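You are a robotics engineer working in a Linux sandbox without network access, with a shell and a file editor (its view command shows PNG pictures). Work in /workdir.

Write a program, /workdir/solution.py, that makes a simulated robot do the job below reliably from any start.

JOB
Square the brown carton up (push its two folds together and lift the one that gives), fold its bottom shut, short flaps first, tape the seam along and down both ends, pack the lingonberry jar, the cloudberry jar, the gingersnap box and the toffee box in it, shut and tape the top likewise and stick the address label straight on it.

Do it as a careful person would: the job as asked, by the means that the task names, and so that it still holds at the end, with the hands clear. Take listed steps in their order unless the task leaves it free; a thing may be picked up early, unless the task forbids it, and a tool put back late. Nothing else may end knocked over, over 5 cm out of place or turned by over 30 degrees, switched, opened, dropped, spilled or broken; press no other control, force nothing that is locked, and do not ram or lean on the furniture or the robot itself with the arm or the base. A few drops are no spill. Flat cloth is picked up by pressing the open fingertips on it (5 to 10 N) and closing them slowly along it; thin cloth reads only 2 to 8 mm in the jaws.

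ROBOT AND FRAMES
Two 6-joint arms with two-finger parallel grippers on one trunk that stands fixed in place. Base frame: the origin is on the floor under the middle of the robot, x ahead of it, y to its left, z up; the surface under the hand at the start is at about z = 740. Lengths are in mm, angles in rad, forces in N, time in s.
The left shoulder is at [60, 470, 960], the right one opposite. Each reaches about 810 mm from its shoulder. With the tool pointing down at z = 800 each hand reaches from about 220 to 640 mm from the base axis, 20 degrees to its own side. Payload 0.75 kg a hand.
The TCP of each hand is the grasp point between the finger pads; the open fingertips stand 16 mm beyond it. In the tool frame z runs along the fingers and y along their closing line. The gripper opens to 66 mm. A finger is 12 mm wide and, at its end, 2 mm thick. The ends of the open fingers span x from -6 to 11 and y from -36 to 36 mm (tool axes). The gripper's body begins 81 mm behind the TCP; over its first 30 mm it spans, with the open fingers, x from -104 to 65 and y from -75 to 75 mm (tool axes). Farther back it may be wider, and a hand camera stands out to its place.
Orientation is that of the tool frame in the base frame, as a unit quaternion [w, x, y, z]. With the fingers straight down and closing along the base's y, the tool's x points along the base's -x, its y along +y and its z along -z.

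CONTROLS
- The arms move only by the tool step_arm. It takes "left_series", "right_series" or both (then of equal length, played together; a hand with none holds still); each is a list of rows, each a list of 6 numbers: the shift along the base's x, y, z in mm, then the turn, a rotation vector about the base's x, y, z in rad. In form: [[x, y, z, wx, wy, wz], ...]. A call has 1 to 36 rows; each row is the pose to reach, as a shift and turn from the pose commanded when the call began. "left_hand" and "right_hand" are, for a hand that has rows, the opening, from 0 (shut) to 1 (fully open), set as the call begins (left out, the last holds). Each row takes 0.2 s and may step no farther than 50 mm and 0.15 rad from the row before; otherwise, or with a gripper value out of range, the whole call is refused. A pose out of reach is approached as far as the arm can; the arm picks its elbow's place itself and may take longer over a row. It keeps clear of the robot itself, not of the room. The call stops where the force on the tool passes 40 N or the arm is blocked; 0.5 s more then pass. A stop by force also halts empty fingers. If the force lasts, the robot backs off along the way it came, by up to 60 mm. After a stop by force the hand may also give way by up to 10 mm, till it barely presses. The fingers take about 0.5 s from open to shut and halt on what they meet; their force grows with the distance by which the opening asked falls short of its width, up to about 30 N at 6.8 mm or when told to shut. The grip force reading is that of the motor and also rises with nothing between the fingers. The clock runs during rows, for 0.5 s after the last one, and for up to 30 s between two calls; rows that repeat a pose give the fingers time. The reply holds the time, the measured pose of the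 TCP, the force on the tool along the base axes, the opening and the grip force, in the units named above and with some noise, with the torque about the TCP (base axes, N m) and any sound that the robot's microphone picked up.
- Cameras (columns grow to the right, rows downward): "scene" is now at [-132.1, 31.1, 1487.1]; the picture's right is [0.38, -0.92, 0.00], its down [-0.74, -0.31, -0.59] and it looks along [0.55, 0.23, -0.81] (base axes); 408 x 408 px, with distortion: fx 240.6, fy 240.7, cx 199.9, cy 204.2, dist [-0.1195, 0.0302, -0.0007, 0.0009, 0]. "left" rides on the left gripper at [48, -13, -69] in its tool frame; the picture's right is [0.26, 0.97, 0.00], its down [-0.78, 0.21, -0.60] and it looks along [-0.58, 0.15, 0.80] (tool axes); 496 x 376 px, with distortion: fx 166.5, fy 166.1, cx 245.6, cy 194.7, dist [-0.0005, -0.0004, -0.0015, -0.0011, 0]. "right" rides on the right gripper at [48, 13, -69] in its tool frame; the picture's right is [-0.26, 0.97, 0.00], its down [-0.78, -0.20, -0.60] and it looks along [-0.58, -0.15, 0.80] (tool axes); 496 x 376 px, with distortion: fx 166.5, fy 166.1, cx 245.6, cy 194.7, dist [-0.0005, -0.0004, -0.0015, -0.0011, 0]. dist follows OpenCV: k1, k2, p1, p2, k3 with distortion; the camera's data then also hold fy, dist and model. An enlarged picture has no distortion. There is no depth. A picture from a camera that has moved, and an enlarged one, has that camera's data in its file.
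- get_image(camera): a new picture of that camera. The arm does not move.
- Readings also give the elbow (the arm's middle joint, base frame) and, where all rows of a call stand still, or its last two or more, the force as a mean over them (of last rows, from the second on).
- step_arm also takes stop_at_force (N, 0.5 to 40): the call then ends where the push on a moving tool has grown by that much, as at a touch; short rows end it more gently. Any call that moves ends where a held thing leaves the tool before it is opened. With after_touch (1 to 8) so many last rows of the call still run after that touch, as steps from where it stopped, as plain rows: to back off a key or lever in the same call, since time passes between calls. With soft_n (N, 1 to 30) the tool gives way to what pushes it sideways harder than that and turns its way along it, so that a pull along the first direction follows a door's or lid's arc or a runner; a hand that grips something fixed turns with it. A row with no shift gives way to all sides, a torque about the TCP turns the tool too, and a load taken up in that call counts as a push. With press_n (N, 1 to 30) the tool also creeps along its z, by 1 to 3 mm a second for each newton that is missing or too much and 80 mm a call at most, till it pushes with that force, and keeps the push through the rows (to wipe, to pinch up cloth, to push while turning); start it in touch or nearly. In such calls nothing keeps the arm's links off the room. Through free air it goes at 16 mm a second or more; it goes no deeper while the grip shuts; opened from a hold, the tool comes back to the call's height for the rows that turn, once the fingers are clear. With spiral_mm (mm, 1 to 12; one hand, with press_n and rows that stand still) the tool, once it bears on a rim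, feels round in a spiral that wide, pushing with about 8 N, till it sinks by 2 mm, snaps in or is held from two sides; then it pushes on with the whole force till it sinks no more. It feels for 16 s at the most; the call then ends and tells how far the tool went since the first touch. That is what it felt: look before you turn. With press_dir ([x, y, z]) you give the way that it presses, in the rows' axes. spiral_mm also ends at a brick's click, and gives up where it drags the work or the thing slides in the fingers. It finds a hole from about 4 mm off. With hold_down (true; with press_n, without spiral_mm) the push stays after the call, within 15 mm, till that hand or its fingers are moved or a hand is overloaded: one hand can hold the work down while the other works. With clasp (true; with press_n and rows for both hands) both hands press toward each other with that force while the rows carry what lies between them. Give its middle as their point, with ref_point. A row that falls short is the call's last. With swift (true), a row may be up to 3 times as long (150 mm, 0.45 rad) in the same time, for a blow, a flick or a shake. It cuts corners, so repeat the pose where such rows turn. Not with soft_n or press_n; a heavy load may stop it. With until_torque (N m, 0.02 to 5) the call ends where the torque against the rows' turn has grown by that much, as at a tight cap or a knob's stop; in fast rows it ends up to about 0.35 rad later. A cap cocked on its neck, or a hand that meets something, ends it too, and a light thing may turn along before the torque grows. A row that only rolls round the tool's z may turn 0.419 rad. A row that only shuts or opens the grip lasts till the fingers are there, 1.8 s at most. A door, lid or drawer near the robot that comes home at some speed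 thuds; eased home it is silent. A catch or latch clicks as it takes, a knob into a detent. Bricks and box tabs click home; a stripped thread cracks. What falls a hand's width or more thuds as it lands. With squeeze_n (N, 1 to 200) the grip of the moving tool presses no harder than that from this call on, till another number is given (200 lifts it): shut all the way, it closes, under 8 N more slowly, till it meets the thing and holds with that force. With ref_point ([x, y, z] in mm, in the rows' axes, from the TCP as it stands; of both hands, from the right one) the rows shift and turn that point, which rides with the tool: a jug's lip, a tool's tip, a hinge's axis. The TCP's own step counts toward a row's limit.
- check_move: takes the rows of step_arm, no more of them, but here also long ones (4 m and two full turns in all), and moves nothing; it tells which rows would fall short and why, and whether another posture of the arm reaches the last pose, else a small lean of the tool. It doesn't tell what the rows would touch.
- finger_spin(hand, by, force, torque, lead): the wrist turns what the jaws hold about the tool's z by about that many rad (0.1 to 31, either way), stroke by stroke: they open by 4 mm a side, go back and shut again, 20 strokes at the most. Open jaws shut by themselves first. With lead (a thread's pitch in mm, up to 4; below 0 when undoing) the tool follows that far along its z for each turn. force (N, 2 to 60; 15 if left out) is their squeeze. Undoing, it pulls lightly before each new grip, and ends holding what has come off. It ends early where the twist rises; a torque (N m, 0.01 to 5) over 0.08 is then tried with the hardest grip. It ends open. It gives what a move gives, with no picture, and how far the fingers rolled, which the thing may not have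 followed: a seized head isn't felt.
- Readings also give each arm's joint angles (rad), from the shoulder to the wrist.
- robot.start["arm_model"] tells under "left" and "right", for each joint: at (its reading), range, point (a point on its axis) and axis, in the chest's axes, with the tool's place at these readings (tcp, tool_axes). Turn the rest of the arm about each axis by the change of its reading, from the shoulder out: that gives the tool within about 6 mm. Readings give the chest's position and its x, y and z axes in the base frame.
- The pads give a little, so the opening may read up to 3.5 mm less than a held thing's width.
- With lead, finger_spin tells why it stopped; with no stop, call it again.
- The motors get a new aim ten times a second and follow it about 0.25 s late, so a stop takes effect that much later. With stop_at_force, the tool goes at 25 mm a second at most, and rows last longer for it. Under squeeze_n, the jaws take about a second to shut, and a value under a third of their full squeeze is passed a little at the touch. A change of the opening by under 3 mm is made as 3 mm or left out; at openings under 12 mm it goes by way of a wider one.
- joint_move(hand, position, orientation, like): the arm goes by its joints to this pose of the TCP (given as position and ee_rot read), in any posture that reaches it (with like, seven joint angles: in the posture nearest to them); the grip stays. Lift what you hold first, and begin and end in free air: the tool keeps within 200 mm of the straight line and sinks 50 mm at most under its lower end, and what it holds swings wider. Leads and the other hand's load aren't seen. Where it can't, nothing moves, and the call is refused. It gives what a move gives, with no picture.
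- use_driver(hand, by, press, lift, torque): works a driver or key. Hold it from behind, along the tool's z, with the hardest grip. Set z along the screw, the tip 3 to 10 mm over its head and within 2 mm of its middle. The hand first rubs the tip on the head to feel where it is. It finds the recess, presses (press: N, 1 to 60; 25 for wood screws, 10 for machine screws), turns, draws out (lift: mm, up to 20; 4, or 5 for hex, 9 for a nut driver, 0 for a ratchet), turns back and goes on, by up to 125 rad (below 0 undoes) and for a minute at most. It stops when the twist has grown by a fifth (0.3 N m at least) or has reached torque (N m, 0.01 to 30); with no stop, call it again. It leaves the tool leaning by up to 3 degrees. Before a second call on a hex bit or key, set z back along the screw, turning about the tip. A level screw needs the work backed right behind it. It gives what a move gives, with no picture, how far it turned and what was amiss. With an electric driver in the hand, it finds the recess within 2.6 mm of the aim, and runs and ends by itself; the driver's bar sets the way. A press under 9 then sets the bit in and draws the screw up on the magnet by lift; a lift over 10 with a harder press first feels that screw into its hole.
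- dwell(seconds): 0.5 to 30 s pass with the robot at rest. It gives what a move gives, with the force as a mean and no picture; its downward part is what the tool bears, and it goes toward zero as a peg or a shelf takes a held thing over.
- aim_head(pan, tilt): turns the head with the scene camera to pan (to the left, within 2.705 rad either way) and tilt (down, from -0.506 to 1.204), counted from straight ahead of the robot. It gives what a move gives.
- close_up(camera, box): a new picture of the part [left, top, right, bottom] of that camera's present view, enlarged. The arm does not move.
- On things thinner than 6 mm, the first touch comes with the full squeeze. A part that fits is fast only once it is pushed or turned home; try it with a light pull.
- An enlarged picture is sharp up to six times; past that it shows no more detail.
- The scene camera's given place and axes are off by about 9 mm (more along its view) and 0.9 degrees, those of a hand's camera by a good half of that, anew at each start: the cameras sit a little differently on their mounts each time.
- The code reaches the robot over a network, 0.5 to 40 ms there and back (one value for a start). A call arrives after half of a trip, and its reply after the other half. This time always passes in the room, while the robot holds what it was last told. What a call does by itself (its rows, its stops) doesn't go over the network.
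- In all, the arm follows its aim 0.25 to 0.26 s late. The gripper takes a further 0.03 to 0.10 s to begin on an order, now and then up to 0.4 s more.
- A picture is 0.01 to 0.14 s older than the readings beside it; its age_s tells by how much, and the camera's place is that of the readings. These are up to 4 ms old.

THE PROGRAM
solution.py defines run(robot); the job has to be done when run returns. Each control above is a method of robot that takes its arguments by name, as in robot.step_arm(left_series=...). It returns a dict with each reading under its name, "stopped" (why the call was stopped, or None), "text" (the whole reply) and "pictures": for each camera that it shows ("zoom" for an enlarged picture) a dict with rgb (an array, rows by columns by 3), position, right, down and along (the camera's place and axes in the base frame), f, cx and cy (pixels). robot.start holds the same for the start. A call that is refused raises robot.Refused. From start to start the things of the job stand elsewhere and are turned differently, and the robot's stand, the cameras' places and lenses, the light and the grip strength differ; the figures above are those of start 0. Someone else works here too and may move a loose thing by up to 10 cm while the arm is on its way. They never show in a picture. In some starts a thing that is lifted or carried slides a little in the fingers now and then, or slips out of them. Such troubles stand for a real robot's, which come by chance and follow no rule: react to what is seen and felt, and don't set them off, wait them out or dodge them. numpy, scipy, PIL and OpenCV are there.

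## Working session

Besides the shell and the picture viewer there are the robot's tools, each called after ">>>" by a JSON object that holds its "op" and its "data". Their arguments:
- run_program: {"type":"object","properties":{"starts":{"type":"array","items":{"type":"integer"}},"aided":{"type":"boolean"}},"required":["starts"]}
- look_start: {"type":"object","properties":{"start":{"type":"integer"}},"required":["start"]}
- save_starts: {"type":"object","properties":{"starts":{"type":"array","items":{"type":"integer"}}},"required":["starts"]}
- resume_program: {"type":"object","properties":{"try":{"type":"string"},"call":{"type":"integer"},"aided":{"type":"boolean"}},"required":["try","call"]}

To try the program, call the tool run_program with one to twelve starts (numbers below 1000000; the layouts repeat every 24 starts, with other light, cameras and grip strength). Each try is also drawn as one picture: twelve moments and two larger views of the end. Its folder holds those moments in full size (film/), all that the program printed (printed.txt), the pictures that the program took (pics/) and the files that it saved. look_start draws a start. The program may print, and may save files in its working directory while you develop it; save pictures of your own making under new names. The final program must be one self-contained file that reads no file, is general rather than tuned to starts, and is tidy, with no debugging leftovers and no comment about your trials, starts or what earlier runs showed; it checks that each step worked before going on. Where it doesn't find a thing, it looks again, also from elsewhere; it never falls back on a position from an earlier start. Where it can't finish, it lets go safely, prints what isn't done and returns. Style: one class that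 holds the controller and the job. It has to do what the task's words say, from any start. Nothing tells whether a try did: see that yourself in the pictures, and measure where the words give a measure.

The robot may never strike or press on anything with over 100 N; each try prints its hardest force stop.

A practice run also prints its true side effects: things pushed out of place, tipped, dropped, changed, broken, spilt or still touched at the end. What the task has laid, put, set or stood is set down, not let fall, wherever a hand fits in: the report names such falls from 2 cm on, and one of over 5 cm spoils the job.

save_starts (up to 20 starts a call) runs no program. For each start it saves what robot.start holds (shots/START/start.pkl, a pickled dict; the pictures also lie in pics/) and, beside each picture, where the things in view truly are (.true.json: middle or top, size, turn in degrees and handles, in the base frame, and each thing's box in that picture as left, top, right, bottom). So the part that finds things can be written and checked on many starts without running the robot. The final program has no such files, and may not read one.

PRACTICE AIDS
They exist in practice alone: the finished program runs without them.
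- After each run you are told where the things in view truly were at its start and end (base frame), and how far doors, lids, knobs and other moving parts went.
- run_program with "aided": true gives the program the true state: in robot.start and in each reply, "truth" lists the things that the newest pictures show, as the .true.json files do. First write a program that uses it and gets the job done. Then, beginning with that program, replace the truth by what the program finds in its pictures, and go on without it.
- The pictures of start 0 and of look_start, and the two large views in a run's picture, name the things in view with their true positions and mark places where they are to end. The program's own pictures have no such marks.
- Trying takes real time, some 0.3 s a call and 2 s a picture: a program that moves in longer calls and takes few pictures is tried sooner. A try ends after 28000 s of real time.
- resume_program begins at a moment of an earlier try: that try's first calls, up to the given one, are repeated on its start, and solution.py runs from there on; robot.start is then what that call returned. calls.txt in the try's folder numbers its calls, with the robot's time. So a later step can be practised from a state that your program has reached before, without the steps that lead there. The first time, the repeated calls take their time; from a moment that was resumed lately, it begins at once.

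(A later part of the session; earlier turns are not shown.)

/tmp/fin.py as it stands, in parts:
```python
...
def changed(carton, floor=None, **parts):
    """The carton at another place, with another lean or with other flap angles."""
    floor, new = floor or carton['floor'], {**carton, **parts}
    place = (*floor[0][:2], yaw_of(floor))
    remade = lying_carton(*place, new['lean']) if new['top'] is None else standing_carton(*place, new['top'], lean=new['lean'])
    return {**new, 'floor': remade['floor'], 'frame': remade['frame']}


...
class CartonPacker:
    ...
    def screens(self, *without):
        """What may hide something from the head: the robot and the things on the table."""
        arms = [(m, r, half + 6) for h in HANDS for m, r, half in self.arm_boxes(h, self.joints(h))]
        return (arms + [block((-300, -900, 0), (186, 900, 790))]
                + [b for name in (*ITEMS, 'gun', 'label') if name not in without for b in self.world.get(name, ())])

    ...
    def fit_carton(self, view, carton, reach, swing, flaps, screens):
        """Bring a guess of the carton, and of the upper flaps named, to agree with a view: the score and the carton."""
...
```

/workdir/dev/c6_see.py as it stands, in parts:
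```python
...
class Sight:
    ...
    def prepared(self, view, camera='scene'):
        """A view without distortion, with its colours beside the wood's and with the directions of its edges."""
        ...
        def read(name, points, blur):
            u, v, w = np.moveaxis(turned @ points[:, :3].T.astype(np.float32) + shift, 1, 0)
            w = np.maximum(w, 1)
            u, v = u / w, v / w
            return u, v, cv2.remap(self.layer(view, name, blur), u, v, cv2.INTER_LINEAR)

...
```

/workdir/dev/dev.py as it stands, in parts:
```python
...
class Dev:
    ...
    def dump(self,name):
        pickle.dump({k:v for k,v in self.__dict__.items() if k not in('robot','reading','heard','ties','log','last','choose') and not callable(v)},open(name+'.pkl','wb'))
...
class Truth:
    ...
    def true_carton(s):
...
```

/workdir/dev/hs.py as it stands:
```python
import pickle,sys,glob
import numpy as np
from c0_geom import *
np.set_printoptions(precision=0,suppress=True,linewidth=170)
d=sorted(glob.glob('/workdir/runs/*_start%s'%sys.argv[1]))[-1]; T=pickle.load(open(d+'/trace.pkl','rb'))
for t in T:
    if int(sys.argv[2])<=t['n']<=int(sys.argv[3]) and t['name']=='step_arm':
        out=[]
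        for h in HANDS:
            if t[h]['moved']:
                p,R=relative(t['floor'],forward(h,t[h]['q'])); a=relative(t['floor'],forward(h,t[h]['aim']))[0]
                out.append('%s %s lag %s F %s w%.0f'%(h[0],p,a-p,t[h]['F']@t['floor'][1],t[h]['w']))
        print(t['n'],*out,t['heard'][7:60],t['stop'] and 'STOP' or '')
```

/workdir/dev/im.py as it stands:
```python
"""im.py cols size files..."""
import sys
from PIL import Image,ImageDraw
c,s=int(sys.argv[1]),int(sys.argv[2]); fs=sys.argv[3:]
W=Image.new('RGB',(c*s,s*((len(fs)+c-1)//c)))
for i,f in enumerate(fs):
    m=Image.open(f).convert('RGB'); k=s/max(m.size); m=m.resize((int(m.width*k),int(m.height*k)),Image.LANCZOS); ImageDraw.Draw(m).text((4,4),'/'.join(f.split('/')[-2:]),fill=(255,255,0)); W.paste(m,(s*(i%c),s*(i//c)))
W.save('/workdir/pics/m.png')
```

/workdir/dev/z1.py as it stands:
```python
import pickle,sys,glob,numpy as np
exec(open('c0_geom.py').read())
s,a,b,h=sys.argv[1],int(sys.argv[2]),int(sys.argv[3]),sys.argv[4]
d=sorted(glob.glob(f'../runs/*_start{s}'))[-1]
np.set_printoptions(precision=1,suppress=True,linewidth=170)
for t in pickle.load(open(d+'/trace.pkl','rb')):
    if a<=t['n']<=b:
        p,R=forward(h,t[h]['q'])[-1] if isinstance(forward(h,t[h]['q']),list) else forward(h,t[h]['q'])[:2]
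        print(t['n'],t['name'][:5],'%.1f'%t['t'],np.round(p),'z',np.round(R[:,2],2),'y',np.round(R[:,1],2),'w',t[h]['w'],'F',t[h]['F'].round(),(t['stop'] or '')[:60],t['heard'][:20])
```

```bash
cd /workdir/dev; sed -i 's/p,R=forward(h,t\[h\]\[.q.\])\[-1\].*/p,R=forward(h,t[h]["q"])/' z1.py; python3 z1.py 155 414 421 left; python3 z1.py 163 378 383 left;  python3 z1.py 163 405 415 left; python3 z1.py 165 454 459 left; python3 z1.py 165 304 311 right; python3 z1.py 158 401 413 left; ls ../runs/117_start155/s4[1-4]*.png ../runs/117_start165/s3[12]*.png | xargs -n1 basename | tr '\n' ' '
```

```text
414 step_ 801.8 [227. 194. 818.] z [-0.4  0.2 -0.9] y [-0.9 -0.   0.4] w 65.5 F [-7. 11.  7.]  
416 step_ 803.6 [226. 194. 780.] z [-0.4  0.2 -0.9] y [-0.9 -0.   0.4] w 65.9 F [ 3. -3.  4.]  
417 step_ 806.2 [225. 193. 779.] z [-0.4  0.2 -0.9] y [-0.9 -0.   0.4] w 53.1 F [ 2. -2.  7.]  
418 step_ 808.2 [226. 195. 815.] z [-0.4  0.2 -0.9] y [-0.9 -0.   0.4] w 28.6 F [ 2. -1. -0.] stopped in row 4 (left hand): the held thing left the tool;  
419 step_ 809.8 [227. 190. 862.] z [-0.4  0.2 -0.9] y [-0.9 -0.   0.4] w 2.9 F [ 1.  0. -7.]  
420 step_ 816.1 [293.  76. 900.] z [-0.1 -0.2 -1. ] y [ 0.9  0.4 -0.1] w 0.0 F [ 0. -1. -6.]  
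421 step_ 818.1 [302.  58. 864.] z [-0.  -0.2 -1. ] y [ 1. -0. -0.] w 0.0 F [ 3. -1.  5.]  
379 step_ 702.5 [235. 352. 783.] z [-0.3  0.2 -0.9] y [-0.9 -0.   0.3] w 65.9 F [ 2. -2.  5.]  
380 step_ 705.1 [235. 353. 782.] z [-0.3  0.2 -0.9] y [-0.9 -0.   0.3] w 55.9 F [ 2. -0.  6.]  
381 step_ 707.3 [236. 351. 823.] z [-0.3  0.2 -0.9] y [-0.9 -0.   0.3] w 29.8 F [ 3. -2.  1.] stopped in row 5 (left hand): the held thing left the tool;  
382 step_ 709.0 [237. 350. 860.] z [-0.3  0.2 -0.9] y [-0.9 -0.   0.3] w 0.0 F [-1. -1. -9.]  
383 step_ 715.7 [282.  75. 899.] z [-0.  -0.2 -1. ] y [ 0.9  0.4 -0.1] w 0.0 F [-6. 10.  1.]  
405 step_ 742.0 [231. 351. 783.] z [-0.3  0.2 -0.9] y [-0.9 -0.   0.3] w 55.2 F [ 2. -1.  6.]  
406 step_ 744.2 [233. 350. 858.] z [-0.3  0.2 -0.9] y [-0.9 -0.   0.3] w 55.2 F [ 0.  1. -9.]  
407 step_ 750.9 [281.  75. 899.] z [-0.  -0.2 -1. ] y [ 0.9  0.4 -0.1] w 55.0 F [-6. 10. -0.]  
408 step_ 752.8 [270.  31. 851.] z [-0.  -0.2 -1. ] y [ 1. -0. -0.] w 55.0 F [ 1. -2.  5.]  
409 step_ 754.6 [271.  29. 787.] z [-0.  -0.2 -1. ] y [ 1. -0. -0.] w 55.0 F [ 0. -2.  4.]  
410 step_ 755.9 [270.  30. 784.] z [-0.  -0.2 -1. ] y [ 1. -0. -0.] w 55.0 F [  7. -12.  -6.]  
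411 step_ 757.7 [269.  29. 774.] z [-0.  -0.3 -1. ] y [ 1. -0. -0.] w 49.1 F [-4.  5.  0.] stopped in row 3 (left hand): the held thing left the tool;  
412 step_ 758.5 [270.  28. 774.] z [ 0.  -0.3 -1. ] y [ 1. -0.  0.] w 49.1 F [ 4. -9. -3.]  
413 step_ 760.0 [271.  29. 774.] z [ 0.  -0.3 -1. ] y [1. 0. 0.] w 60.3 F [ 4. -6. -3.]  
414 step_ 762.2 [273.  25. 860.] z [ 0.  -0.3 -1. ] y [1. 0. 0.] w 60.3 F [-1.  0. -8.]  
455 step_ 872.8 [396. 176. 781.] z [-0.  -0.2 -1. ] y [ 1.  -0.1  0. ] w 62.4 F [ 1. -1.  5.]  
456 step_ 875.3 [395. 177. 779.] z [-0.  -0.2 -1. ] y [ 1.  -0.1  0. ] w 49.3 F [-5.  3.  3.]  
457 step_ 879.1 [398. 176. 859.] z [-0.  -0.3 -1. ] y [ 1.  -0.1  0. ] w 11.8 F [ 1. -2.  1.] stopped in row 8 (left hand): the held thing left the tool;  
458 step_ 879.9 [395. 175. 858.] z [-0.  -0.3 -1. ] y [ 1.  -0.1  0. ] w 0.0 F [ 5. -3.  1.]  
459 step_ 881.8 [304.  42. 859.] z [ 0.  -0.3 -1. ] y [1. 0. 0.] w 0.0 F [-6. 10.  2.]  
304 step_ 606.4 [225. 136. 940.] z [0.9 0.5 0. ] y [-0.1  0.2 -1. ] w 22.7 F [  0. -11.   0.]  
305 step_ 610.7 [ 236.  125. 1122.] z [ 0.9  0.5 -0. ] y [-0.2  0.4 -0.9] w 22.7 F [ -2.  -1. -11.]  heard: snap
307 step_ 615.1 [ 462.   82. 1092.] z [ 0.7  0.7 -0.2] y [-0.7  0.7  0.1] w 21.9 F [ 9. 14. -8.]  
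308 joint 616.4 [ 558.  -15. 1064.] z [ 0.6  0.8 -0.3] y [-0.3  0.6  0.8] w 21.9 F [14. 11. -9.]  
309 step_ 624.1 [ 531. -423. 1027.] z [ 0.1  0.8 -0.5] y [ 0.8 -0.4 -0.5] w 21.9 F [17. -4. -5.]  
310 step_ 628.4 [ 444. -539.  954.] z [-0.1  0.9 -0.4] y [ 0.1 -0.4 -0.9] w 0.0 F [-0. -0.  0.] stopped in row 16 (right hand): the held thing left the tool heard: thud
311 step_ 629.5 [ 442. -538.  919.] z [-0.1  0.9 -0.4] y [ 0.  -0.4 -0.9] w 0.0 F [ 4. -3.  4.]  
402 step_ 745.2 [402. 292. 800.] z [ 0.5  0.  -0.9] y [-0.  1.  0.] w 62.4 F [ 1. -2.  4.]  
403 step_ 747.2 [402. 291. 800.] z [ 0.5  0.  -0.9] y [-0.1  1.  -0. ] w 49.8 F [-2.  1.  7.]  
404 step_ 748.7 [404. 291. 825.] z [ 0.5  0.  -0.9] y [-0.1  1.   0. ] w 41.2 F [ 2. -1. -1.] stopped in row 3 (left hand): the held thing left the tool;  
405 step_ 750.5 [408. 290. 881.] z [ 0.5  0.  -0.9] y [-0.  1. -0.] w 41.2 F [  1.   0. -10.]  
406 step_ 753.6 [301.  14. 874.] z [ 0.2 -0.5 -0.9] y [ 0.9  0.5 -0. ] w 41.2 F [-4.  9.  0.]  
407 step_ 755.4 [300.  15. 810.] z [ 0.2 -0.5 -0.9] y [ 0.9  0.5 -0. ] w 41.2 F [ 1. -0.  2.]  
408 step_ 756.7 [300.  15. 806.] z [ 0.2 -0.5 -0.9] y [ 0.9  0.5 -0. ] w 41.2 F [ 0. -1.  3.]  
409 step_ 758.1 [301.  17. 805.] z [ 0.2 -0.4 -0.9] y [0.9 0.5 0. ] w 41.2 F [-0.  4.  1.]  
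410 step_ 759.2 [301.  13. 801.] z [ 0.2 -0.5 -0.9] y [0.9 0.5 0. ] w 41.2 F [-2.  3.  9.]  
411 step_ 760.7 [301.  15. 796.] z [ 0.2 -0.5 -0.9] y [0.9 0.5 0. ] w 62.2 F [-0.  4.  3.]  
412 step_ 762.9 [304.  12. 877.] z [ 0.2 -0.5 -0.9] y [0.9 0.5 0. ] w 62.2 F [-1.  0. -8.]  
s410_thing.png s412_thing.png s415_thing.png s422_mishap.png s430_carton.png s431_thing.png s432_thing.png s433_thing.png s434_thing.png s435_thing.png s436_thing.png s438_thing.png s442_thing.png s445_mishap.png s312_mishap.png s321_carton.png s322_thing.png s324_thing.png s326_thing.png s328_thing.png 
```

```bash
cd /workdir/dev; cat c3_plan.py; cat wi.py; python3 im.py 3 500 ../runs/117_start155/s410_thing.png ../runs/117_start155/s415_thing.png ../runs/117_start155/s433_thing.png
```

```text
class Planner:
    BODY = [block((-300, -640, 0), (178, 640, 838))] + [block((-90, y - 110, 800), (147, y + 110, 1000)) for y in (-470, 470)]
    PALM = [block((-38, -76, -101), (19, 76, -76)), block((-115, -22, -141), (-38, 22, -95)),
            block((19, -30, -92), (65, 30, -72)), block((-32, -38, -137), (24, 38, -101)),
            block((-28, -30, -225), (28, 30, -137))]
    FOREARM = [block((-30, -32, -28), (290, 32, 28))]
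    PALM_SKIN, FOREARM_SKIN = skin(PALM, 26), skin(FOREARM, 45)

    # -------------------------------------------------------------- planning

    @staticmethod
    def finger_points(opening):
        """Points on the fingers, and which of them belong to the tips."""
        points = []
        for z in (16, 4, -8, -21, -34, -48, -62, -76):
            low, high = np.interp(z, (-57, 16), (-27, -2)), np.interp(z, (-57, 16), (27, 11))
            for y in (opening / 2, min(76, opening / 2 + 3 + 0.466 * (16 - z))):
                points += [(x, s * y, z) for x in (low, high) for s in (1, -1)]
        points = np.array(points)
        return points, points[:, 2] > -25

    def arm_boxes(self, hand, q, opening=None, held=None):
        elbow, _, upper, fore, _, _ = arm_frames(hand, q)
        half = (self.opening[hand] if opening is None else opening) / 2
        fingers = [block((-13, -half - 14, -10), (16, half + 14, 16)), block((-27, -half - 38, -76), (27, half + 38, -10))]
        return (placed(forward(hand, q), self.PALM + fingers + (self.held[hand] if held is None else held))
                + placed((elbow, fore), [block((-35, -35, -32), (300, 35, 32))])
                + placed((shoulder_of(hand), upper), [block((-35, -50, 0), (80, 50, 330))]))

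    def obstacles(self, *without):
        return self.BODY + [b for name, boxes in self.world.items() if name not in without for b in boxes]

    def clearance(self, hand, track, avoid, touch=None, opening=None, held=None):
        """The arm's least distance from the boxes and the table at each posture.
        With `touch`, the fingertips and what they hold may meet those boxes and the table."""
        elbow, wrist, upper, fore, _, axes = arm_frames(hand, np.asarray(track))
        ahead = np.cross(upper[..., 1], UP)
        fingers, tips = self.finger_points(self.opening[hand] if opening is None else opening)
        held = self.held[hand] if held is None else held
        ends = np.concatenate([fingers[tips]] + ([skin(held, 24)] if held else []))
        turned = np.swapaxes(axes, 1, 2)
        origin = (wrist + 200 * axes[..., 2])[:, None]
        body = origin + np.concatenate([fingers[~tips], self.PALM_SKIN]) @ turned
        ends = origin + ends @ turned
        forearm = elbow[:, None] + self.FOREARM_SKIN @ np.swapaxes(fore, 1, 2)
        strict = avoid + list(touch or ())
        least = np.min([gaps(body, strict), gaps(forearm, strict), body[..., 2].min(axis=1) - TABLE,
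                        gaps(ends, avoid), np.einsum('ij,ij->i', wrist - shoulder_of(hand), ahead) - 70], axis=0)
        edges = rims(avoid)                                 # a sheet may pass between the points on the arm
        edges = edges[edges[:, 2] > TABLE + 50]
        if len(edges):
            least = np.min([least, gaps((edges - origin) @ axes, self.PALM), gaps((edges - elbow[:, None]) @ fore, self.FOREARM)], axis=0)
        if hand == 'right' and self.grasp and held:         # the gun would swivel in a steep hand
            least = np.minimum(least, 300 * (0.66 - np.abs(axes[:, 2, 2])))
        return least if touch is not None else np.minimum(least, ends[..., 2].min(axis=1) - TABLE)

    def rate(self, paths, avoid, touch=None, openings=None, held=None, beat=-np.inf, bends=None, kink=-1.0):
        """How well the hands can follow their poses: the least room (mm) to limits and obstacles, and the tracks.
        The wrists have to stay bent by `kink`."""
        openings, held, score, tracks = openings or {}, held or {}, 40.0, {}
        options = {}
        for hand, poses in subdivide(paths, 30, 0.17).items():
            options[hand] = []
            for bend in (bends[hand],) if bends else (1, -1):
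                track, room = inverse(hand, *poses, bend)
                room = room.min() - 60 * max(0.0, np.abs(np.diff(track, axis=0)).max() - 0.5) - 4 * (bend < 0)
                room = min(room, 80 * (np.abs(track[:, 4]).min() - kink))
                options[hand].append((room, bend, track))
            score = min(score, max(options[hand])[0])
        for hand, found in options.items():
            if score <= beat:
                return score, None
            tracks[hand] = max(found)[2]
            score = min(score, self.clearance(hand, tracks[hand], avoid, touch, openings.get(hand), held.get(hand)).min())
        if len(tracks) == 2 and score > beat:
            for k in np.unique(np.linspace(0, len(tracks['left']) - 1, 6).astype(int)):
                right = self.arm_boxes('right', tracks['right'][k], openings.get('right'), held.get('right'))
                score = min(score, 12 + self.clearance('left', tracks['left'][k:k + 1], [], right, openings.get('left'), []).min())
        return score, tracks

    def choose(self, variants, avoid, touch=None, enough=20.0, beat=-np.inf, **options):
        """The best of (key, paths) pairs, or the first with enough room: its room, key, paths and tracks.
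        Hands that don't depend on each other come with their own (key, path) pairs; a tuple holds groups of variants."""
        best = (beat, None, None, None)
        if isinstance(variants, tuple):
            for group in variants:
                if best[0] < enough:
                    best = max(best, self.choose(group, avoid, touch, enough, best[0], **options), key=lambda b: b[0])
            return best
        if isinstance(variants, dict):
            found = {}
            for hand, own in variants.items():
                found[hand] = self.choose(((key, {hand: path}) for key, path in own), avoid, touch, enough, beat, **options)
                if found[hand][2] is None:
                    return best
            variants = [({h: f[1] for h, f in found.items()}, {h: f[2][h] for h, f in found.items()})]
        for key, paths in variants:
            score, tracks = self.rate(paths, avoid, touch, beat=best[0] + 0.5, **options)
            if score > best[0] + 0.5:
                best = (score, key, paths, tracks)
                if score >= enough:
                    break
        return best

    def free_way(self, hand, goal, avoid, opening):
        """Postures from the arm's present one to `goal` between which it is clear of everything."""
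        for options in ((28, 1.5, 0), (16, 1.5, 0), (22, 4, 250), (12, 8, 400), (6, 14, 800)):
            way = self.search_way(hand, goal, avoid, opening, *options)
            if way is not None:
                return way
        raise Failed(f'the {hand} arm finds no free way')

    def search_way(self, hand, goal, avoid, opening, margin, give, tries):
        start = self.aim[hand]
        ends = self.clearance(hand, [start, goal], avoid, opening=opening)
        ends = np.minimum(np.maximum(ends - give, np.minimum(ends - 1.5, 1)), margin)
        tips = forward(hand, np.array([start, goal]))[0]

        def clear(a, b):
            way = np.linspace(a, b, 2 + int(np.abs((b - a) * (1.3, 1.3, 1, 0.5, 0.6, 0.4)).sum() / 0.04))
            away = np.linalg.norm(forward(hand, way)[0][:, None] - tips, axis=2)
            need = np.minimum((ends + np.maximum(away - 15, 0) * margin / 200).min(axis=1), margin)
            for part in (slice(None, None, 5), slice(None)):
                if (self.clearance(hand, way[part], avoid, opening=opening) < need[part]).any():
                    return False
            return True

        def exits(q):
            """Postures just above or behind one."""
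            pose, found = forward(hand, q), [q]
            for up, back in ((50, 0), (0, 60), (60, 60), (130, 0), (130, 90), (220, 40)):
                near, room = inverse(hand, *raised(backed(pose, back), up), np.sign(q[4]))
                if room > 0 and np.abs(near - q).max() < 1.2:
                    found.append(near)
            found += [q + vec(0, -lift, 0, 0, 0, 0) for lift in (0.2, 0.45, 0.8) if q[1] - lift > -1.2]
            return [e for e in found if e is q or clear(q, e)]

        def length(way):
            return np.abs(np.diff(way, axis=0) * (1.3, 1.3, 1, 0.5, 0.6, 0.5)).max(axis=1).sum() + 0.03 * len(way)

        def nearest(tree, q):
            return tree[np.argmin(np.linalg.norm((np.array([branch[-1] for branch in tree]) - q) * (1.3, 1.3, 1, 0.5, 0.6, 0.4), axis=1))]

        if clear(start, goal):
            return [goal]
        first, last = exits(start), exits(goal)
        for way in sorted(([start, a, b, goal] for a in first for b in last), key=length):
            if clear(way[1], way[2]):
                return way[1:]
        random = np.random.default_rng(tries)
        trees = [[start, q] for q in first], [[goal, q] for q in last]
        for attempt in range(tries):
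            own, other = trees[attempt % 2], trees[1 - attempt % 2]
            target = (start + goal) / 2 + vec(0, -0.35, -0.2, 0, 0, 0) + random.normal(size=6) * (0.5, 0.35, 0.45, 1, 0.9, 0.6)
            target = np.clip(target, JOINT_RANGE[:, 0] + 0.2, JOINT_RANGE[:, 1] - 0.2)
            branch = nearest(own, target)
            q = branch[-1] + (target - branch[-1]) * min(1, 0.6 / length([branch[-1], target]))
            if clear(branch[-1], q):
                own.append(branch + [q])
                if clear(q, nearest(other, q)[-1]):
                    way = (own[-1] + nearest(other, q)[::-1])[::1 - 2 * (attempt % 2)]
                    kept = [0]
                    while kept[-1] < len(way) - 1:
                        kept.append(next(k for k in range(len(way) - 1, 0, -1) if k == kept[-1] + 1 or clear(way[kept[-1]], way[k])))
                    return [way[k] for k in kept[1:]]
        return None

    def sweep(self, hand, way, pace):
        """A track through postures, easing in and out."""
        way = np.array([self.aim[hand], *way])
        fine = np.concatenate([way[:1]] + [np.linspace(a, b, 25)[1:] for a, b in zip(way, way[1:])])
        p, r = forward(hand, fine)
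        steps = np.max([np.linalg.norm(np.diff(p, axis=0), axis=1) / 42, np.abs(np.diff(fine, axis=0)).max(axis=1) / 0.14,
                        np.linalg.norm(turn_of(r[1:] @ np.swapaxes(r[:-1], 1, 2)), axis=1) / 0.125], axis=0)
        rows = np.r_[0, np.cumsum(steps + 1e-6)] / pace
        marks = np.r_[np.linspace(0, rows[-1], math.ceil(rows[-1]) + 1)[1:-1], rows[-1] - min(0.3, rows[-1] / 3), rows[-1]]
        return list(np.column_stack([np.interp(marks, rows, fine[:, j]) for j in range(6)]))

    def travel(self, goals, grips=None, pace=1.0, without=()):
        """Go to joint angles through free air, both arms at once where they keep clear of each other."""
        grips, avoid = grips or {}, self.obstacles(*without)
        widths = {**self.opening, **grips}
        if len(goals) == 2:
            tracks = {h: self.sweep(h, self.free_way(h, q, avoid, widths[h]), pace) for h, q in goals.items()}
            pairs = [[t[min(k, len(t) - 1)] for t in (tracks['left'], tracks['right'])]
                     for k in range(max(len(t) for t in tracks.values()))]
            apart = [self.clearance('left', [a], self.arm_boxes('right', b), opening=66)[0] for a, b in pairs]
            bent = all(np.abs(np.array(t)[:, 4]).min() > 0.1 for t in tracks.values())
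            if bent and min(apart) >= min(25, apart[0] - 2, apart[-1] - 2) and self.play(tracks, grips):
                return self.arrive(*goals)
        for hand in sorted(goals, key=lambda h: SIDE[h] * forward(h, goals[h])[0][1]):
            others = avoid + self.arm_boxes(OTHER[hand], self.aim[OTHER[hand]])
            for _ in range(3):
                track = self.sweep(hand, self.free_way(hand, goals[hand], others, widths[hand]), pace)
                if self.swing(hand, track, {hand: grips[hand]} if hand in grips else None):
                    break
                self.resync(hand)
            else:
                raise Failed(f'the {hand} arm does not get through')
            self.arrive(hand)

    def swing(self, hand, track, grips):
        """Play a track, and leap where the wrist changes the side to which it is bent."""
        bends = np.array(track)[:, 4] * np.sign(self.aim[hand][4])
        if bends.min() >= 0:
            return self.play({hand: track}, grips)
        change = int(np.argmax(bends < 0))
        before = max((k + 1 for k in range(change) if bends[k] > 0.22), default=0)
        after = next((k for k in range(change, len(track)) if abs(bends[k]) > 0.22), len(track) - 1)
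        if before and not self.play({hand: track[:before]}, grips):
            return False
        reached = self.leap(hand, track[after:after + 4])
        return reached is not None and self.swing(hand, track[after + reached:], grips)

    def arrive(self, *hands):
        for hand in hands:
            if not self.held[hand]:
                self.take_in(hand, 0.8 if np.linalg.norm(self.lag(hand)) > 3 else 0.25)

    def posture(self, hand, pose):
        (q, room), (flipped, other) = inverse(hand, *pose, 1), inverse(hand, *pose, -1)
        if max(room, other) < -11:
            raise Failed(f'the {hand} hand cannot reach {np.round(pose[0])}')
        return q if room > min(0, other - 8) else flipped

    def park(self, *hands, pace=1.0):
        goals = {h: self.posture(h, (vec(300, -520 * SIDE[h], 1090), DOWN)) for h in hands}
        goals = {h: q for h, q in goals.items() if np.abs(q - self.aim[h]).max() > 0.05}
        self.travel(goals, pace=pace)

from wt import *
def state(f):
    b=Off(); b.__dict__.update(pickle.load(open(f,'rb'))); return b
if __name__=='__main__':
  for f in sys.argv[1:]:
    b=state(f); name=b.unpacked()[0]; c=b.carton
    sides=[x for (_,part),x in carton_panels(c).items() if part!='lower']
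    print(f[8:],name,c['floor'][0][:2],round(yaw_of(c['floor'])),c['upper'].round(),[(dip,round(r[0]),relative(c['floor'],r[1])[0].round(),round(yaw_of(relative(c['floor'],r[1])))) for dip in (78,85,70,62) for r in [b.choose(b.packing_ways(name,dip),b.obstacles('carton',name)+sides,[],6,bends={'right':1},openings={'right':SIZES[name][1]+8},held={'right':[]})]])
```

View /workdir/pics/m.png

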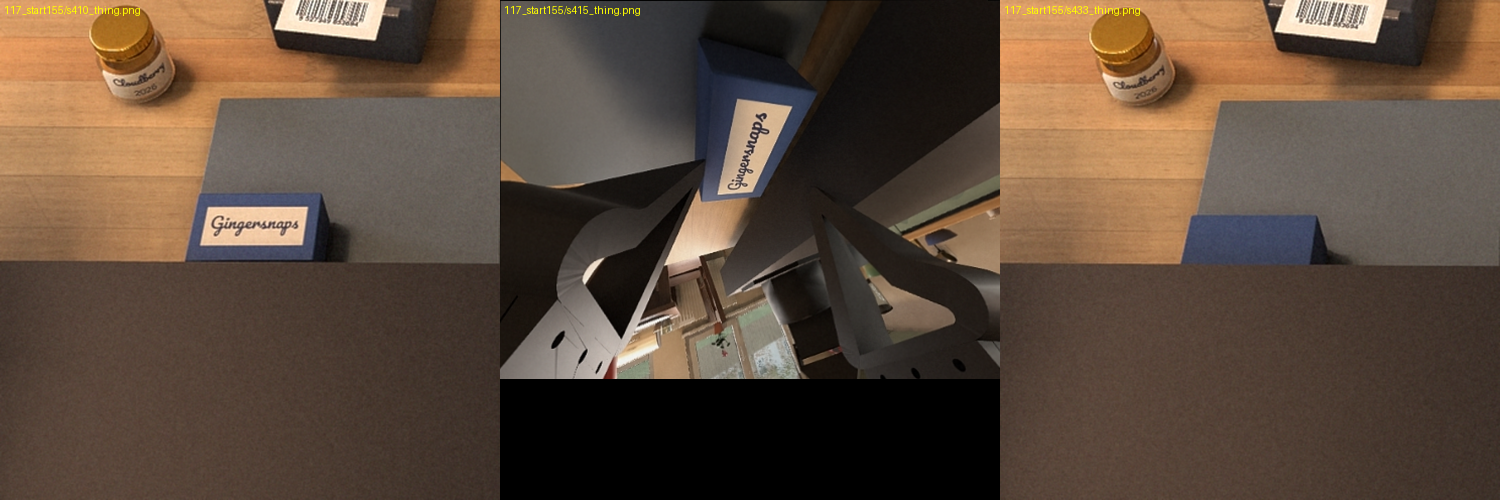

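```bash
cd /workdir/runs; grep -H "  label [01]" */log.txt | sed 's/log.txt//' | cut -c1-130; ls 117_start160/s5[6-9]*.png 117_start160/s6*.png; sed -n '/^== 564/,$p' 117_start160/log.txt | cut -c1-170
```

```text
060_start121/:   carton 0.72 [-6.6 -6.2] -0.5;   gun 0.85 [-18.1  -5.4] -0.5;   label 0.74 [-5.1 -8.5] -1.1;   leaflet 0.76 [ 598.
060_start124/:   carton 0.72 [-3.1  0.2] -0.4;   gun 0.84 [-3.2  1.8] -0.1;   label 0.85 [-0.6  0.3] -0.6;   leaflet 0.76 [ 648.1 
060_start125/:   carton 0.72 [-9.9 -1.5] -0.1;   gun 0.87 [-7.2 -1.4] -0.6;   label 0.85 [ 0.9 -4.4] -0.6;   leaflet 0.70 [ 666.1 
113_start140/:607   label 0.96 [ -1. -26. 106.] 0 (array([ -4., -27., 105.]), -90, 0)
115_start150/:789   label 0.94 [ -1. -33. 106.] -1 (array([ -3., -33., 105.]), -91, 0)
115_start152/:622   label 0.97 [ -3. -27. 106.] 0 (array([ -5., -28., 105.]), -90, 0)
116_start147/:590   label 0.99 [ -6. -28. 106.] -1 (array([ -6., -30., 105.]), -91, 0)
116_start149/:591   label 0.60 [-44. -11. 106.] 2 (array([  82., -421.,  105.]), -55, 0)
116_start157/:622   label 0.97 [ -4. -30. 106.] 0 (array([ -5., -30., 105.]), -90, 0)
116_start159/:579   label 0.99 [ -5. -28. 106.] 0 (array([ -7., -29., 105.]), -91, 0)
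117_start156/:721   label 0.98 [ -3. -22. 106.] -4 (array([  1., -17., 105.]), -93, 0)
117_start160/:616   label 0.99 [ -6. -37. 106.] -11 (array([ -5., -36., 105.]), -101, 0)
117_start161/:615   label 0.99 [ -5. -34. 106.] -1 (array([ -5., -35., 105.]), -91, 0)
117_start163/:699   label 0.98 [ -5. -28. 106.] -3 (array([ -3., -26., 105.]), -93, 0)
117_start166/:674   label 1.00 [ -6. -22. 106.] -1 (array([ -7., -24., 105.]), -91, 0)
117_start167/:594   label 0.98 [ -1. -26. 106.] 0 (array([ -1., -25., 105.]), -90, 0)
117_start160/s560_carton.png
117_start160/s561_tape.png
117_start160/s564_tape.png
117_start160/s565_thing.png
117_start160/s578_feeder.png
117_start160/s579_confirm.png
117_start160/s615_carton.png
117_start160/s616_label.png
== 564 label 1156s cpu 188
565    see15 label 0.86 [468.  20.] [-0. -0.  0.] 0 tilt 0
578   feeder 0.00
615 1263s carton 450 0.51 [ 384. -150.] -65 lean 92 [90. 90. 90. 90.] | err [-2. -0.] -0 tilt 90 lean 93 [90. 90. 90. 90.]
616   label 0.99 [ -6. -37. 106.] -11 (array([ -5., -36., 105.]), -101, 0)
The carton is packed, taped and labelled.
END
```

```bash
cd /workdir/dev; python3 im.py 3 500 ../runs/117_start160/s578_feeder.png ../runs/117_start160/s579_confirm.png ../runs/117_start160/s616_label.png $(ls ../runs/117_start156/s*_confirm.png | tail -1) $(ls ../runs/117_start167/s*_confirm.png | tail -1) $(ls ../runs/117_start163/s*_confirm.png | tail -1); python3 hs.py 160 565 600 | cut -c1-200 | head -50
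```

```text
566 l [-376.  293.  237.] lag [ 211. -228. -112.] F [-8. -3.  1.] w20  
567 l [-166.   66.  128.] lag [-0. -1. -2.] F [-11.   3.   4.] w20  
569 l [-164.   64.   99.] lag [-1.  1. -3.] F [-11.   2.   4.] w20  
570 l [-167.   63.   93.] lag [1. 2. 3.] F [3. 1. 4.] w20  
571 l [-164.   64.   96.] lag [-2.  1. -0.] F [-1.  0. -7.] w20  
572 l [-145.  101.   82.] lag [ 1.  1. -1.] F [-12.   2.   6.] w20  
573 l [-143.  101.   84.] lag [-1.  0. -4.] F [-16.  -1.   9.] w2  
574 l [-145.  102.  213.] lag [ 0. -1. -2.] F [ 0.  0. -7.] w0  
575 l [-227.  -63.  121.] lag [70. 45. 85.] F [13.  1. -6.] w0  
576 l [-157.  -19.  255.] lag [  1.   0. -49.] F [10.  1. -5.] w0  
577 l [-157.  -18.  206.] lag [ 1. -1.  0.] F [ 2. -0.  4.] w0  
580 l [-37. -18. 208.] lag [ 1. -0. -2.] F [-12.   1.   4.] w0  
581 l [-37. -19. 207.] lag [ 0.  0. -1.] F [-11.  -1.   5.] w0  
582 l [-42. -16. 166.] lag [-1. -2. -2.] F [ 4. -1.  4.] w0  
583 l [-51. -16. 147.] lag [-1. -2. -1.] F [-6.  0. -2.] w0  
584 l [-54. -15. 127.] lag [-3. -3. -9.] F [-14.  -1.   8.] w0  
585 r [ 31. -25. 163.] lag [-0. -1.  1.] F [  0. -13.   1.] w44  
586 r [ 30. -25. 125.] lag [ 1. -1. -7.] F [ 3.  1. 15.] w44  
587 l [-53. -16. 128.] lag [ -4.  -3. -10.] F [ 2. -0. -1.] w13  
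588 l [-125.  -17.  162.] lag [ 1. -1.  2.] F [10.  0. -7.] w13  
589 r [ 30. -28. 135.] lag [1. 2. 2.] F [-0. -3. -7.] w44  
590 l [-642.  238.  349.] lag [-1. -0.  1.] F [3. 8. 4.] w13  
591 r [ 49. -25. 124.] lag [ 0. -1. -2.] F [ 1. -5.  8.] w44  
592 r [ 49. -25. 124.] lag [-0. -1. -2.] F [ 2.  1. 17.] w44  
593 r [ 49. -26. 135.] lag [ 0. -0. -1.] F [-1. -2. -7.] w44  
594 r [ 31. -27. 125.] lag [ 1.  1. -2.] F [1. 5. 7.] w44  
595 r [ 32. -27. 124.] lag [ 1.  1. -2.] F [ 2.  1. 18.] w44  
596 r [ 32. -25. 136.] lag [ 1. -1. -2.] F [-1. -2. -8.] w44  
597 r [ 16. -26. 125.] lag [ 1. -0. -2.] F [2. 3. 6.] w44  
598 r [ 16. -25. 125.] lag [ 1. -1. -2.] F [ 4.  3. 18.] w44  
599 r [ 16. -27. 135.] lag [ 1.  1. -1.] F [ 1. -3. -7.] w44  
600 r [  1. -26. 124.] lag [ 0. -0. -2.] F [1. 2. 5.] w44  
```

View /workdir/pics/m.png

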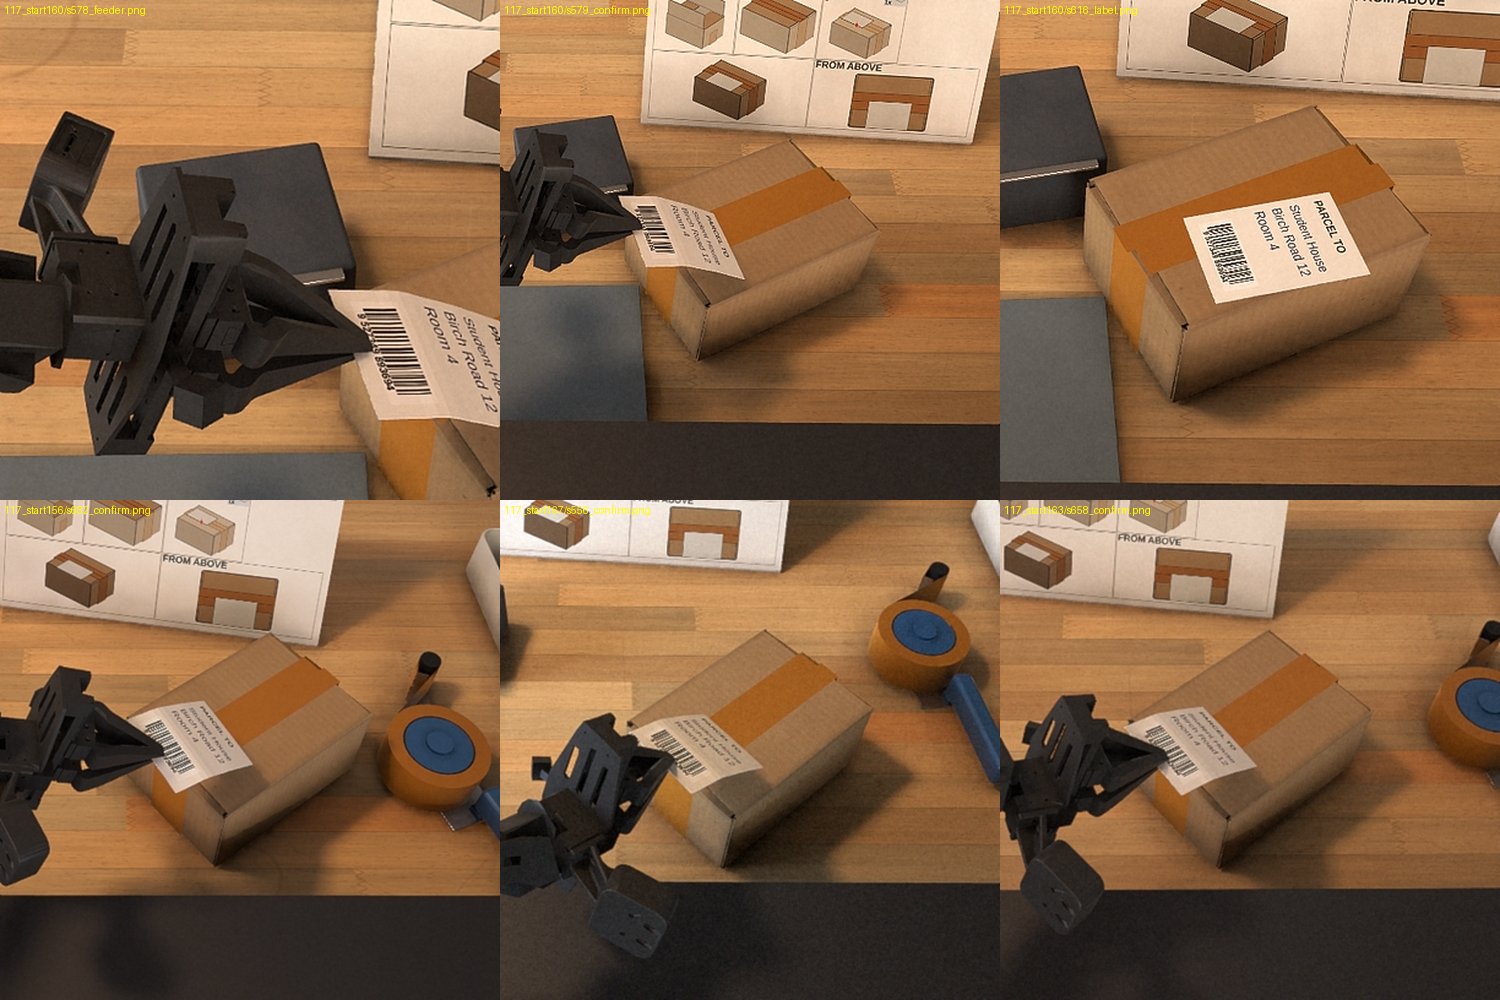

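```bash
cd /workdir/dev; python3 im.py 3 500 ../runs/117_start154/s272_carton.png ../runs/117_start154/s429_carton.png ../runs/117_start155/s127_carton.png; cat wt.py | head -30; ls ../runs/*/d*_carton.pkl | wc -l; cat t4.py | head -40; df -h /workdir | tail -1
```

```text
"""truth worlds for offline planning"""
import runpy,sys,json,pickle,glob,subprocess
import numpy as np
src=''.join(open(f).read() for f in sorted(glob.glob('/workdir/dev/c[0-9]*.py')))
import re
exec(compile(src,'src','exec'))
np.set_printoptions(precision=1, suppress=True, linewidth=170)
Off=type('Off',tuple(globals()[c] for c in re.findall(r'^class (\w+):',src,re.M)[::-1]),{})
LEAF={0:(175,116,318,117),1:(241,96,385,83),2:(185,92,325,71),3:(218,71,362,50),4:(215,94,357,80),5:(216,85,357,86),6:(218,64,358,80),7:(234,104,378,84),8:(233,55,372,90),9:(215,87,357,89),10:(210,107,348,81),11:(184,105,322,122),12:(172,100,307,128),13:(255,103,395,77),14:(176,52,318,75),15:(217,113,355,96),16:(253,88,394,98),17:(215,107,355,103),18:(162,81,302,63),19:(166,85,306,104),20:(230,78,370,80),21:(250,52,395,53),22:(235,82,376,101),23:(172,65,312,78)}
def truth(i):
    th={}
    for c in('scene','left','right'):
        for t in json.load(open(f'/workdir/shots/{i}/pics/000_{c}.true.json'))['things']: th[t['name'].replace('brown carton ','').replace('brown ','')]=t
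    f=glob.glob(f'/workdir/runs/*_start{96+i}/survey.pkl')
    if f: th.update(pickle.load(open(f[0],'rb'))['truth'])
    return th
def world(i):
    T=truth(i); b=Off(); b.world={}; b.things={}; b.wood={}; b.grasp=None; b.opening=dict.fromkeys(HANDS,66.); b.held={h:[] for h in HANDS}; b.T=T
    fr=lambda t:(vec(*t['centre']),rz(t['yaw']))
    b.set_thing('board',fr(T['preserve board']))
    for k in ITEMS: b.set_thing(k,fr(T[k]))
    l=T['address label']; b.set_thing('label',fr(l))
    c=T.get('carton') or {'centre':[T['inside top']['centre'][0]+45,T['inside top']['centre'][1],742],'yaw':T['inside top']['yaw']}; b.c0=c
    g=T.get('blue tape gun') or {'centre':[c['centre'][0]+25,c['centre'][1]-365,769],'yaw':5}; b.gun=fr(g); b.set_thing('gun',b.gun)
    if i in LEAF:
        u=LEAF[i]; p,q=vec(900-3*u[1],700-3*u[0],TABLE),vec(900-3*u[3],700-3*u[2],TABLE)
    else: p,q=vec(c['centre'][0]+235,c['centre'][1]+170,TABLE),vec(c['centre'][0]+235,c['centre'][1]-250,TABLE)
    b.world['leaflet']=placed(((p+q)/2,rz(bearing(q-p))@rx(-15)),[block((-215,0,0),(215,20,280))])
    return b
def diag(b,paths,touch=None,openings={},held={},without=()):
1131
import pickle,sys
from c0_geom import *
np.set_printoptions(precision=2,suppress=True,linewidth=170)
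L=pickle.load(open(sys.argv[1],'rb'))['log']; D=[];T=[];W=[]
for l in L:
    q=l['read']; piv,d=joint_axes('right',q); p,R=forward('right',q)
    T.append(joint_torques(piv,d,p,np.array(l['F']))+d@np.array(l['T'])); D.append((q-l['sent'])*1000); W.append(arm_weight('right',q))
D,T,W=map(np.array,(D,T,W))
for j in range(6):
    A=np.column_stack([T[:,j],W[:,j],np.ones(len(T))]) if j in(1,2) else np.column_stack([T[:,j],np.ones(len(T))])
    x=np.linalg.lstsq(A,D[:,j],rcond=None)[0]; print(j,x,'res',A@x-D[:,j],'\n    tau',T[:,j])
/dev/vda        252G  9.8G   72G  12% /
```

View /workdir/pics/m.png

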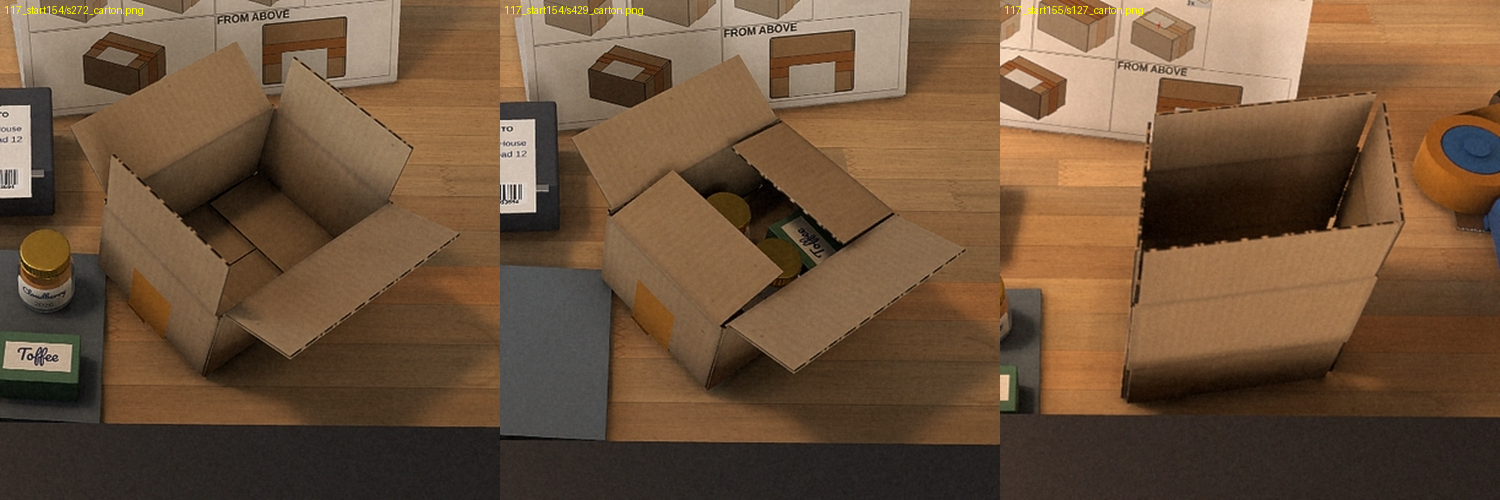

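```bash
cd /workdir/dev; cat > z2.py <<'EOF'
from wt import *
import os,time
exec(open('dev.py').read().split('class Dev')[0]); dsrc=open('dev.py').read(); exec('class Truth'+dsrc.split('class Truth')[1].split('class Mocked')[0])
class T(Truth,Off):
    def joints(s,h): return s.q[h]
def load(f):
    d=pickle.load(open(f,'rb')); b=T(); b.truth=d['truth']; b.fresh=d['fresh']; b.wood=d['wood']; b.things=d['things']; b.held=d['held']; b.q=d['q']; b.opening=d['open']; b.grasp=d['grasp']; b.world=d['world']; b.carton=d['prior']; b.d=d
    return b
if __name__=='__main__':
    out=[]
    for f in sorted(glob.glob('../runs/*/d*_carton.pkl')):
        try: b=load(f)
        except KeyError: continue
        v=b.d['view']
        if 'carton' not in b.fresh or b.carton is None: continue
        w=v['rgb'].shape[1]/v['f']*np.linalg.norm(b.carton['frame'][0]-v['position'])
        t=b.true_carton()
        out.append((f,w,t['top'],t['lean'],t['upper'],b.carton['upper'],np.linalg.norm(t['floor'][0]-b.carton['floor'][0])))
    pickle.dump(out,open('z2.pkl','wb')); print(len(out), sum(o[1]<600 and o[2] is not None for o in out))
EOF
python3 z2.py
```

```text
1051 752
```

```bash
cd /workdir/dev; cat > z3.py <<'EOF'
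from z2 import *
L=[o for o in pickle.load(open('z2.pkl','rb')) if o[1]<600 and o[2] is not None and o[6]<45 and o[4].min()<75]
seen=set(); S=[]
for o in L:
    k=(o[0].split('/')[2],tuple((o[4]/15).round()),o[2])
    if k not in seen: seen.add(k); S.append(o)
print(len(S)); part=int(sys.argv[1]); out=[]
for o in S[part::2]:
    b=load(o[0]); v=b.prepared(b.d['view']); t=b.true_carton(); scr=b.screens()
    s,c=b.fit_carton(v,changed(b.carton,lean=t['lean'],upper=t['upper'].copy()),40,12,(),scr)
    out.append((o[0],s,c,t['upper']))
pickle.dump(out,open('z3_%d.pkl'%part,'wb'))
EOF
time (OMP_NUM_THREADS=1 python3 z3.py 0 & OMP_NUM_THREADS=1 python3 z3.py 1; wait)
```

```text
294
294
real	0m34.293s
user	1m6.126s
sys	0m1.616s
```

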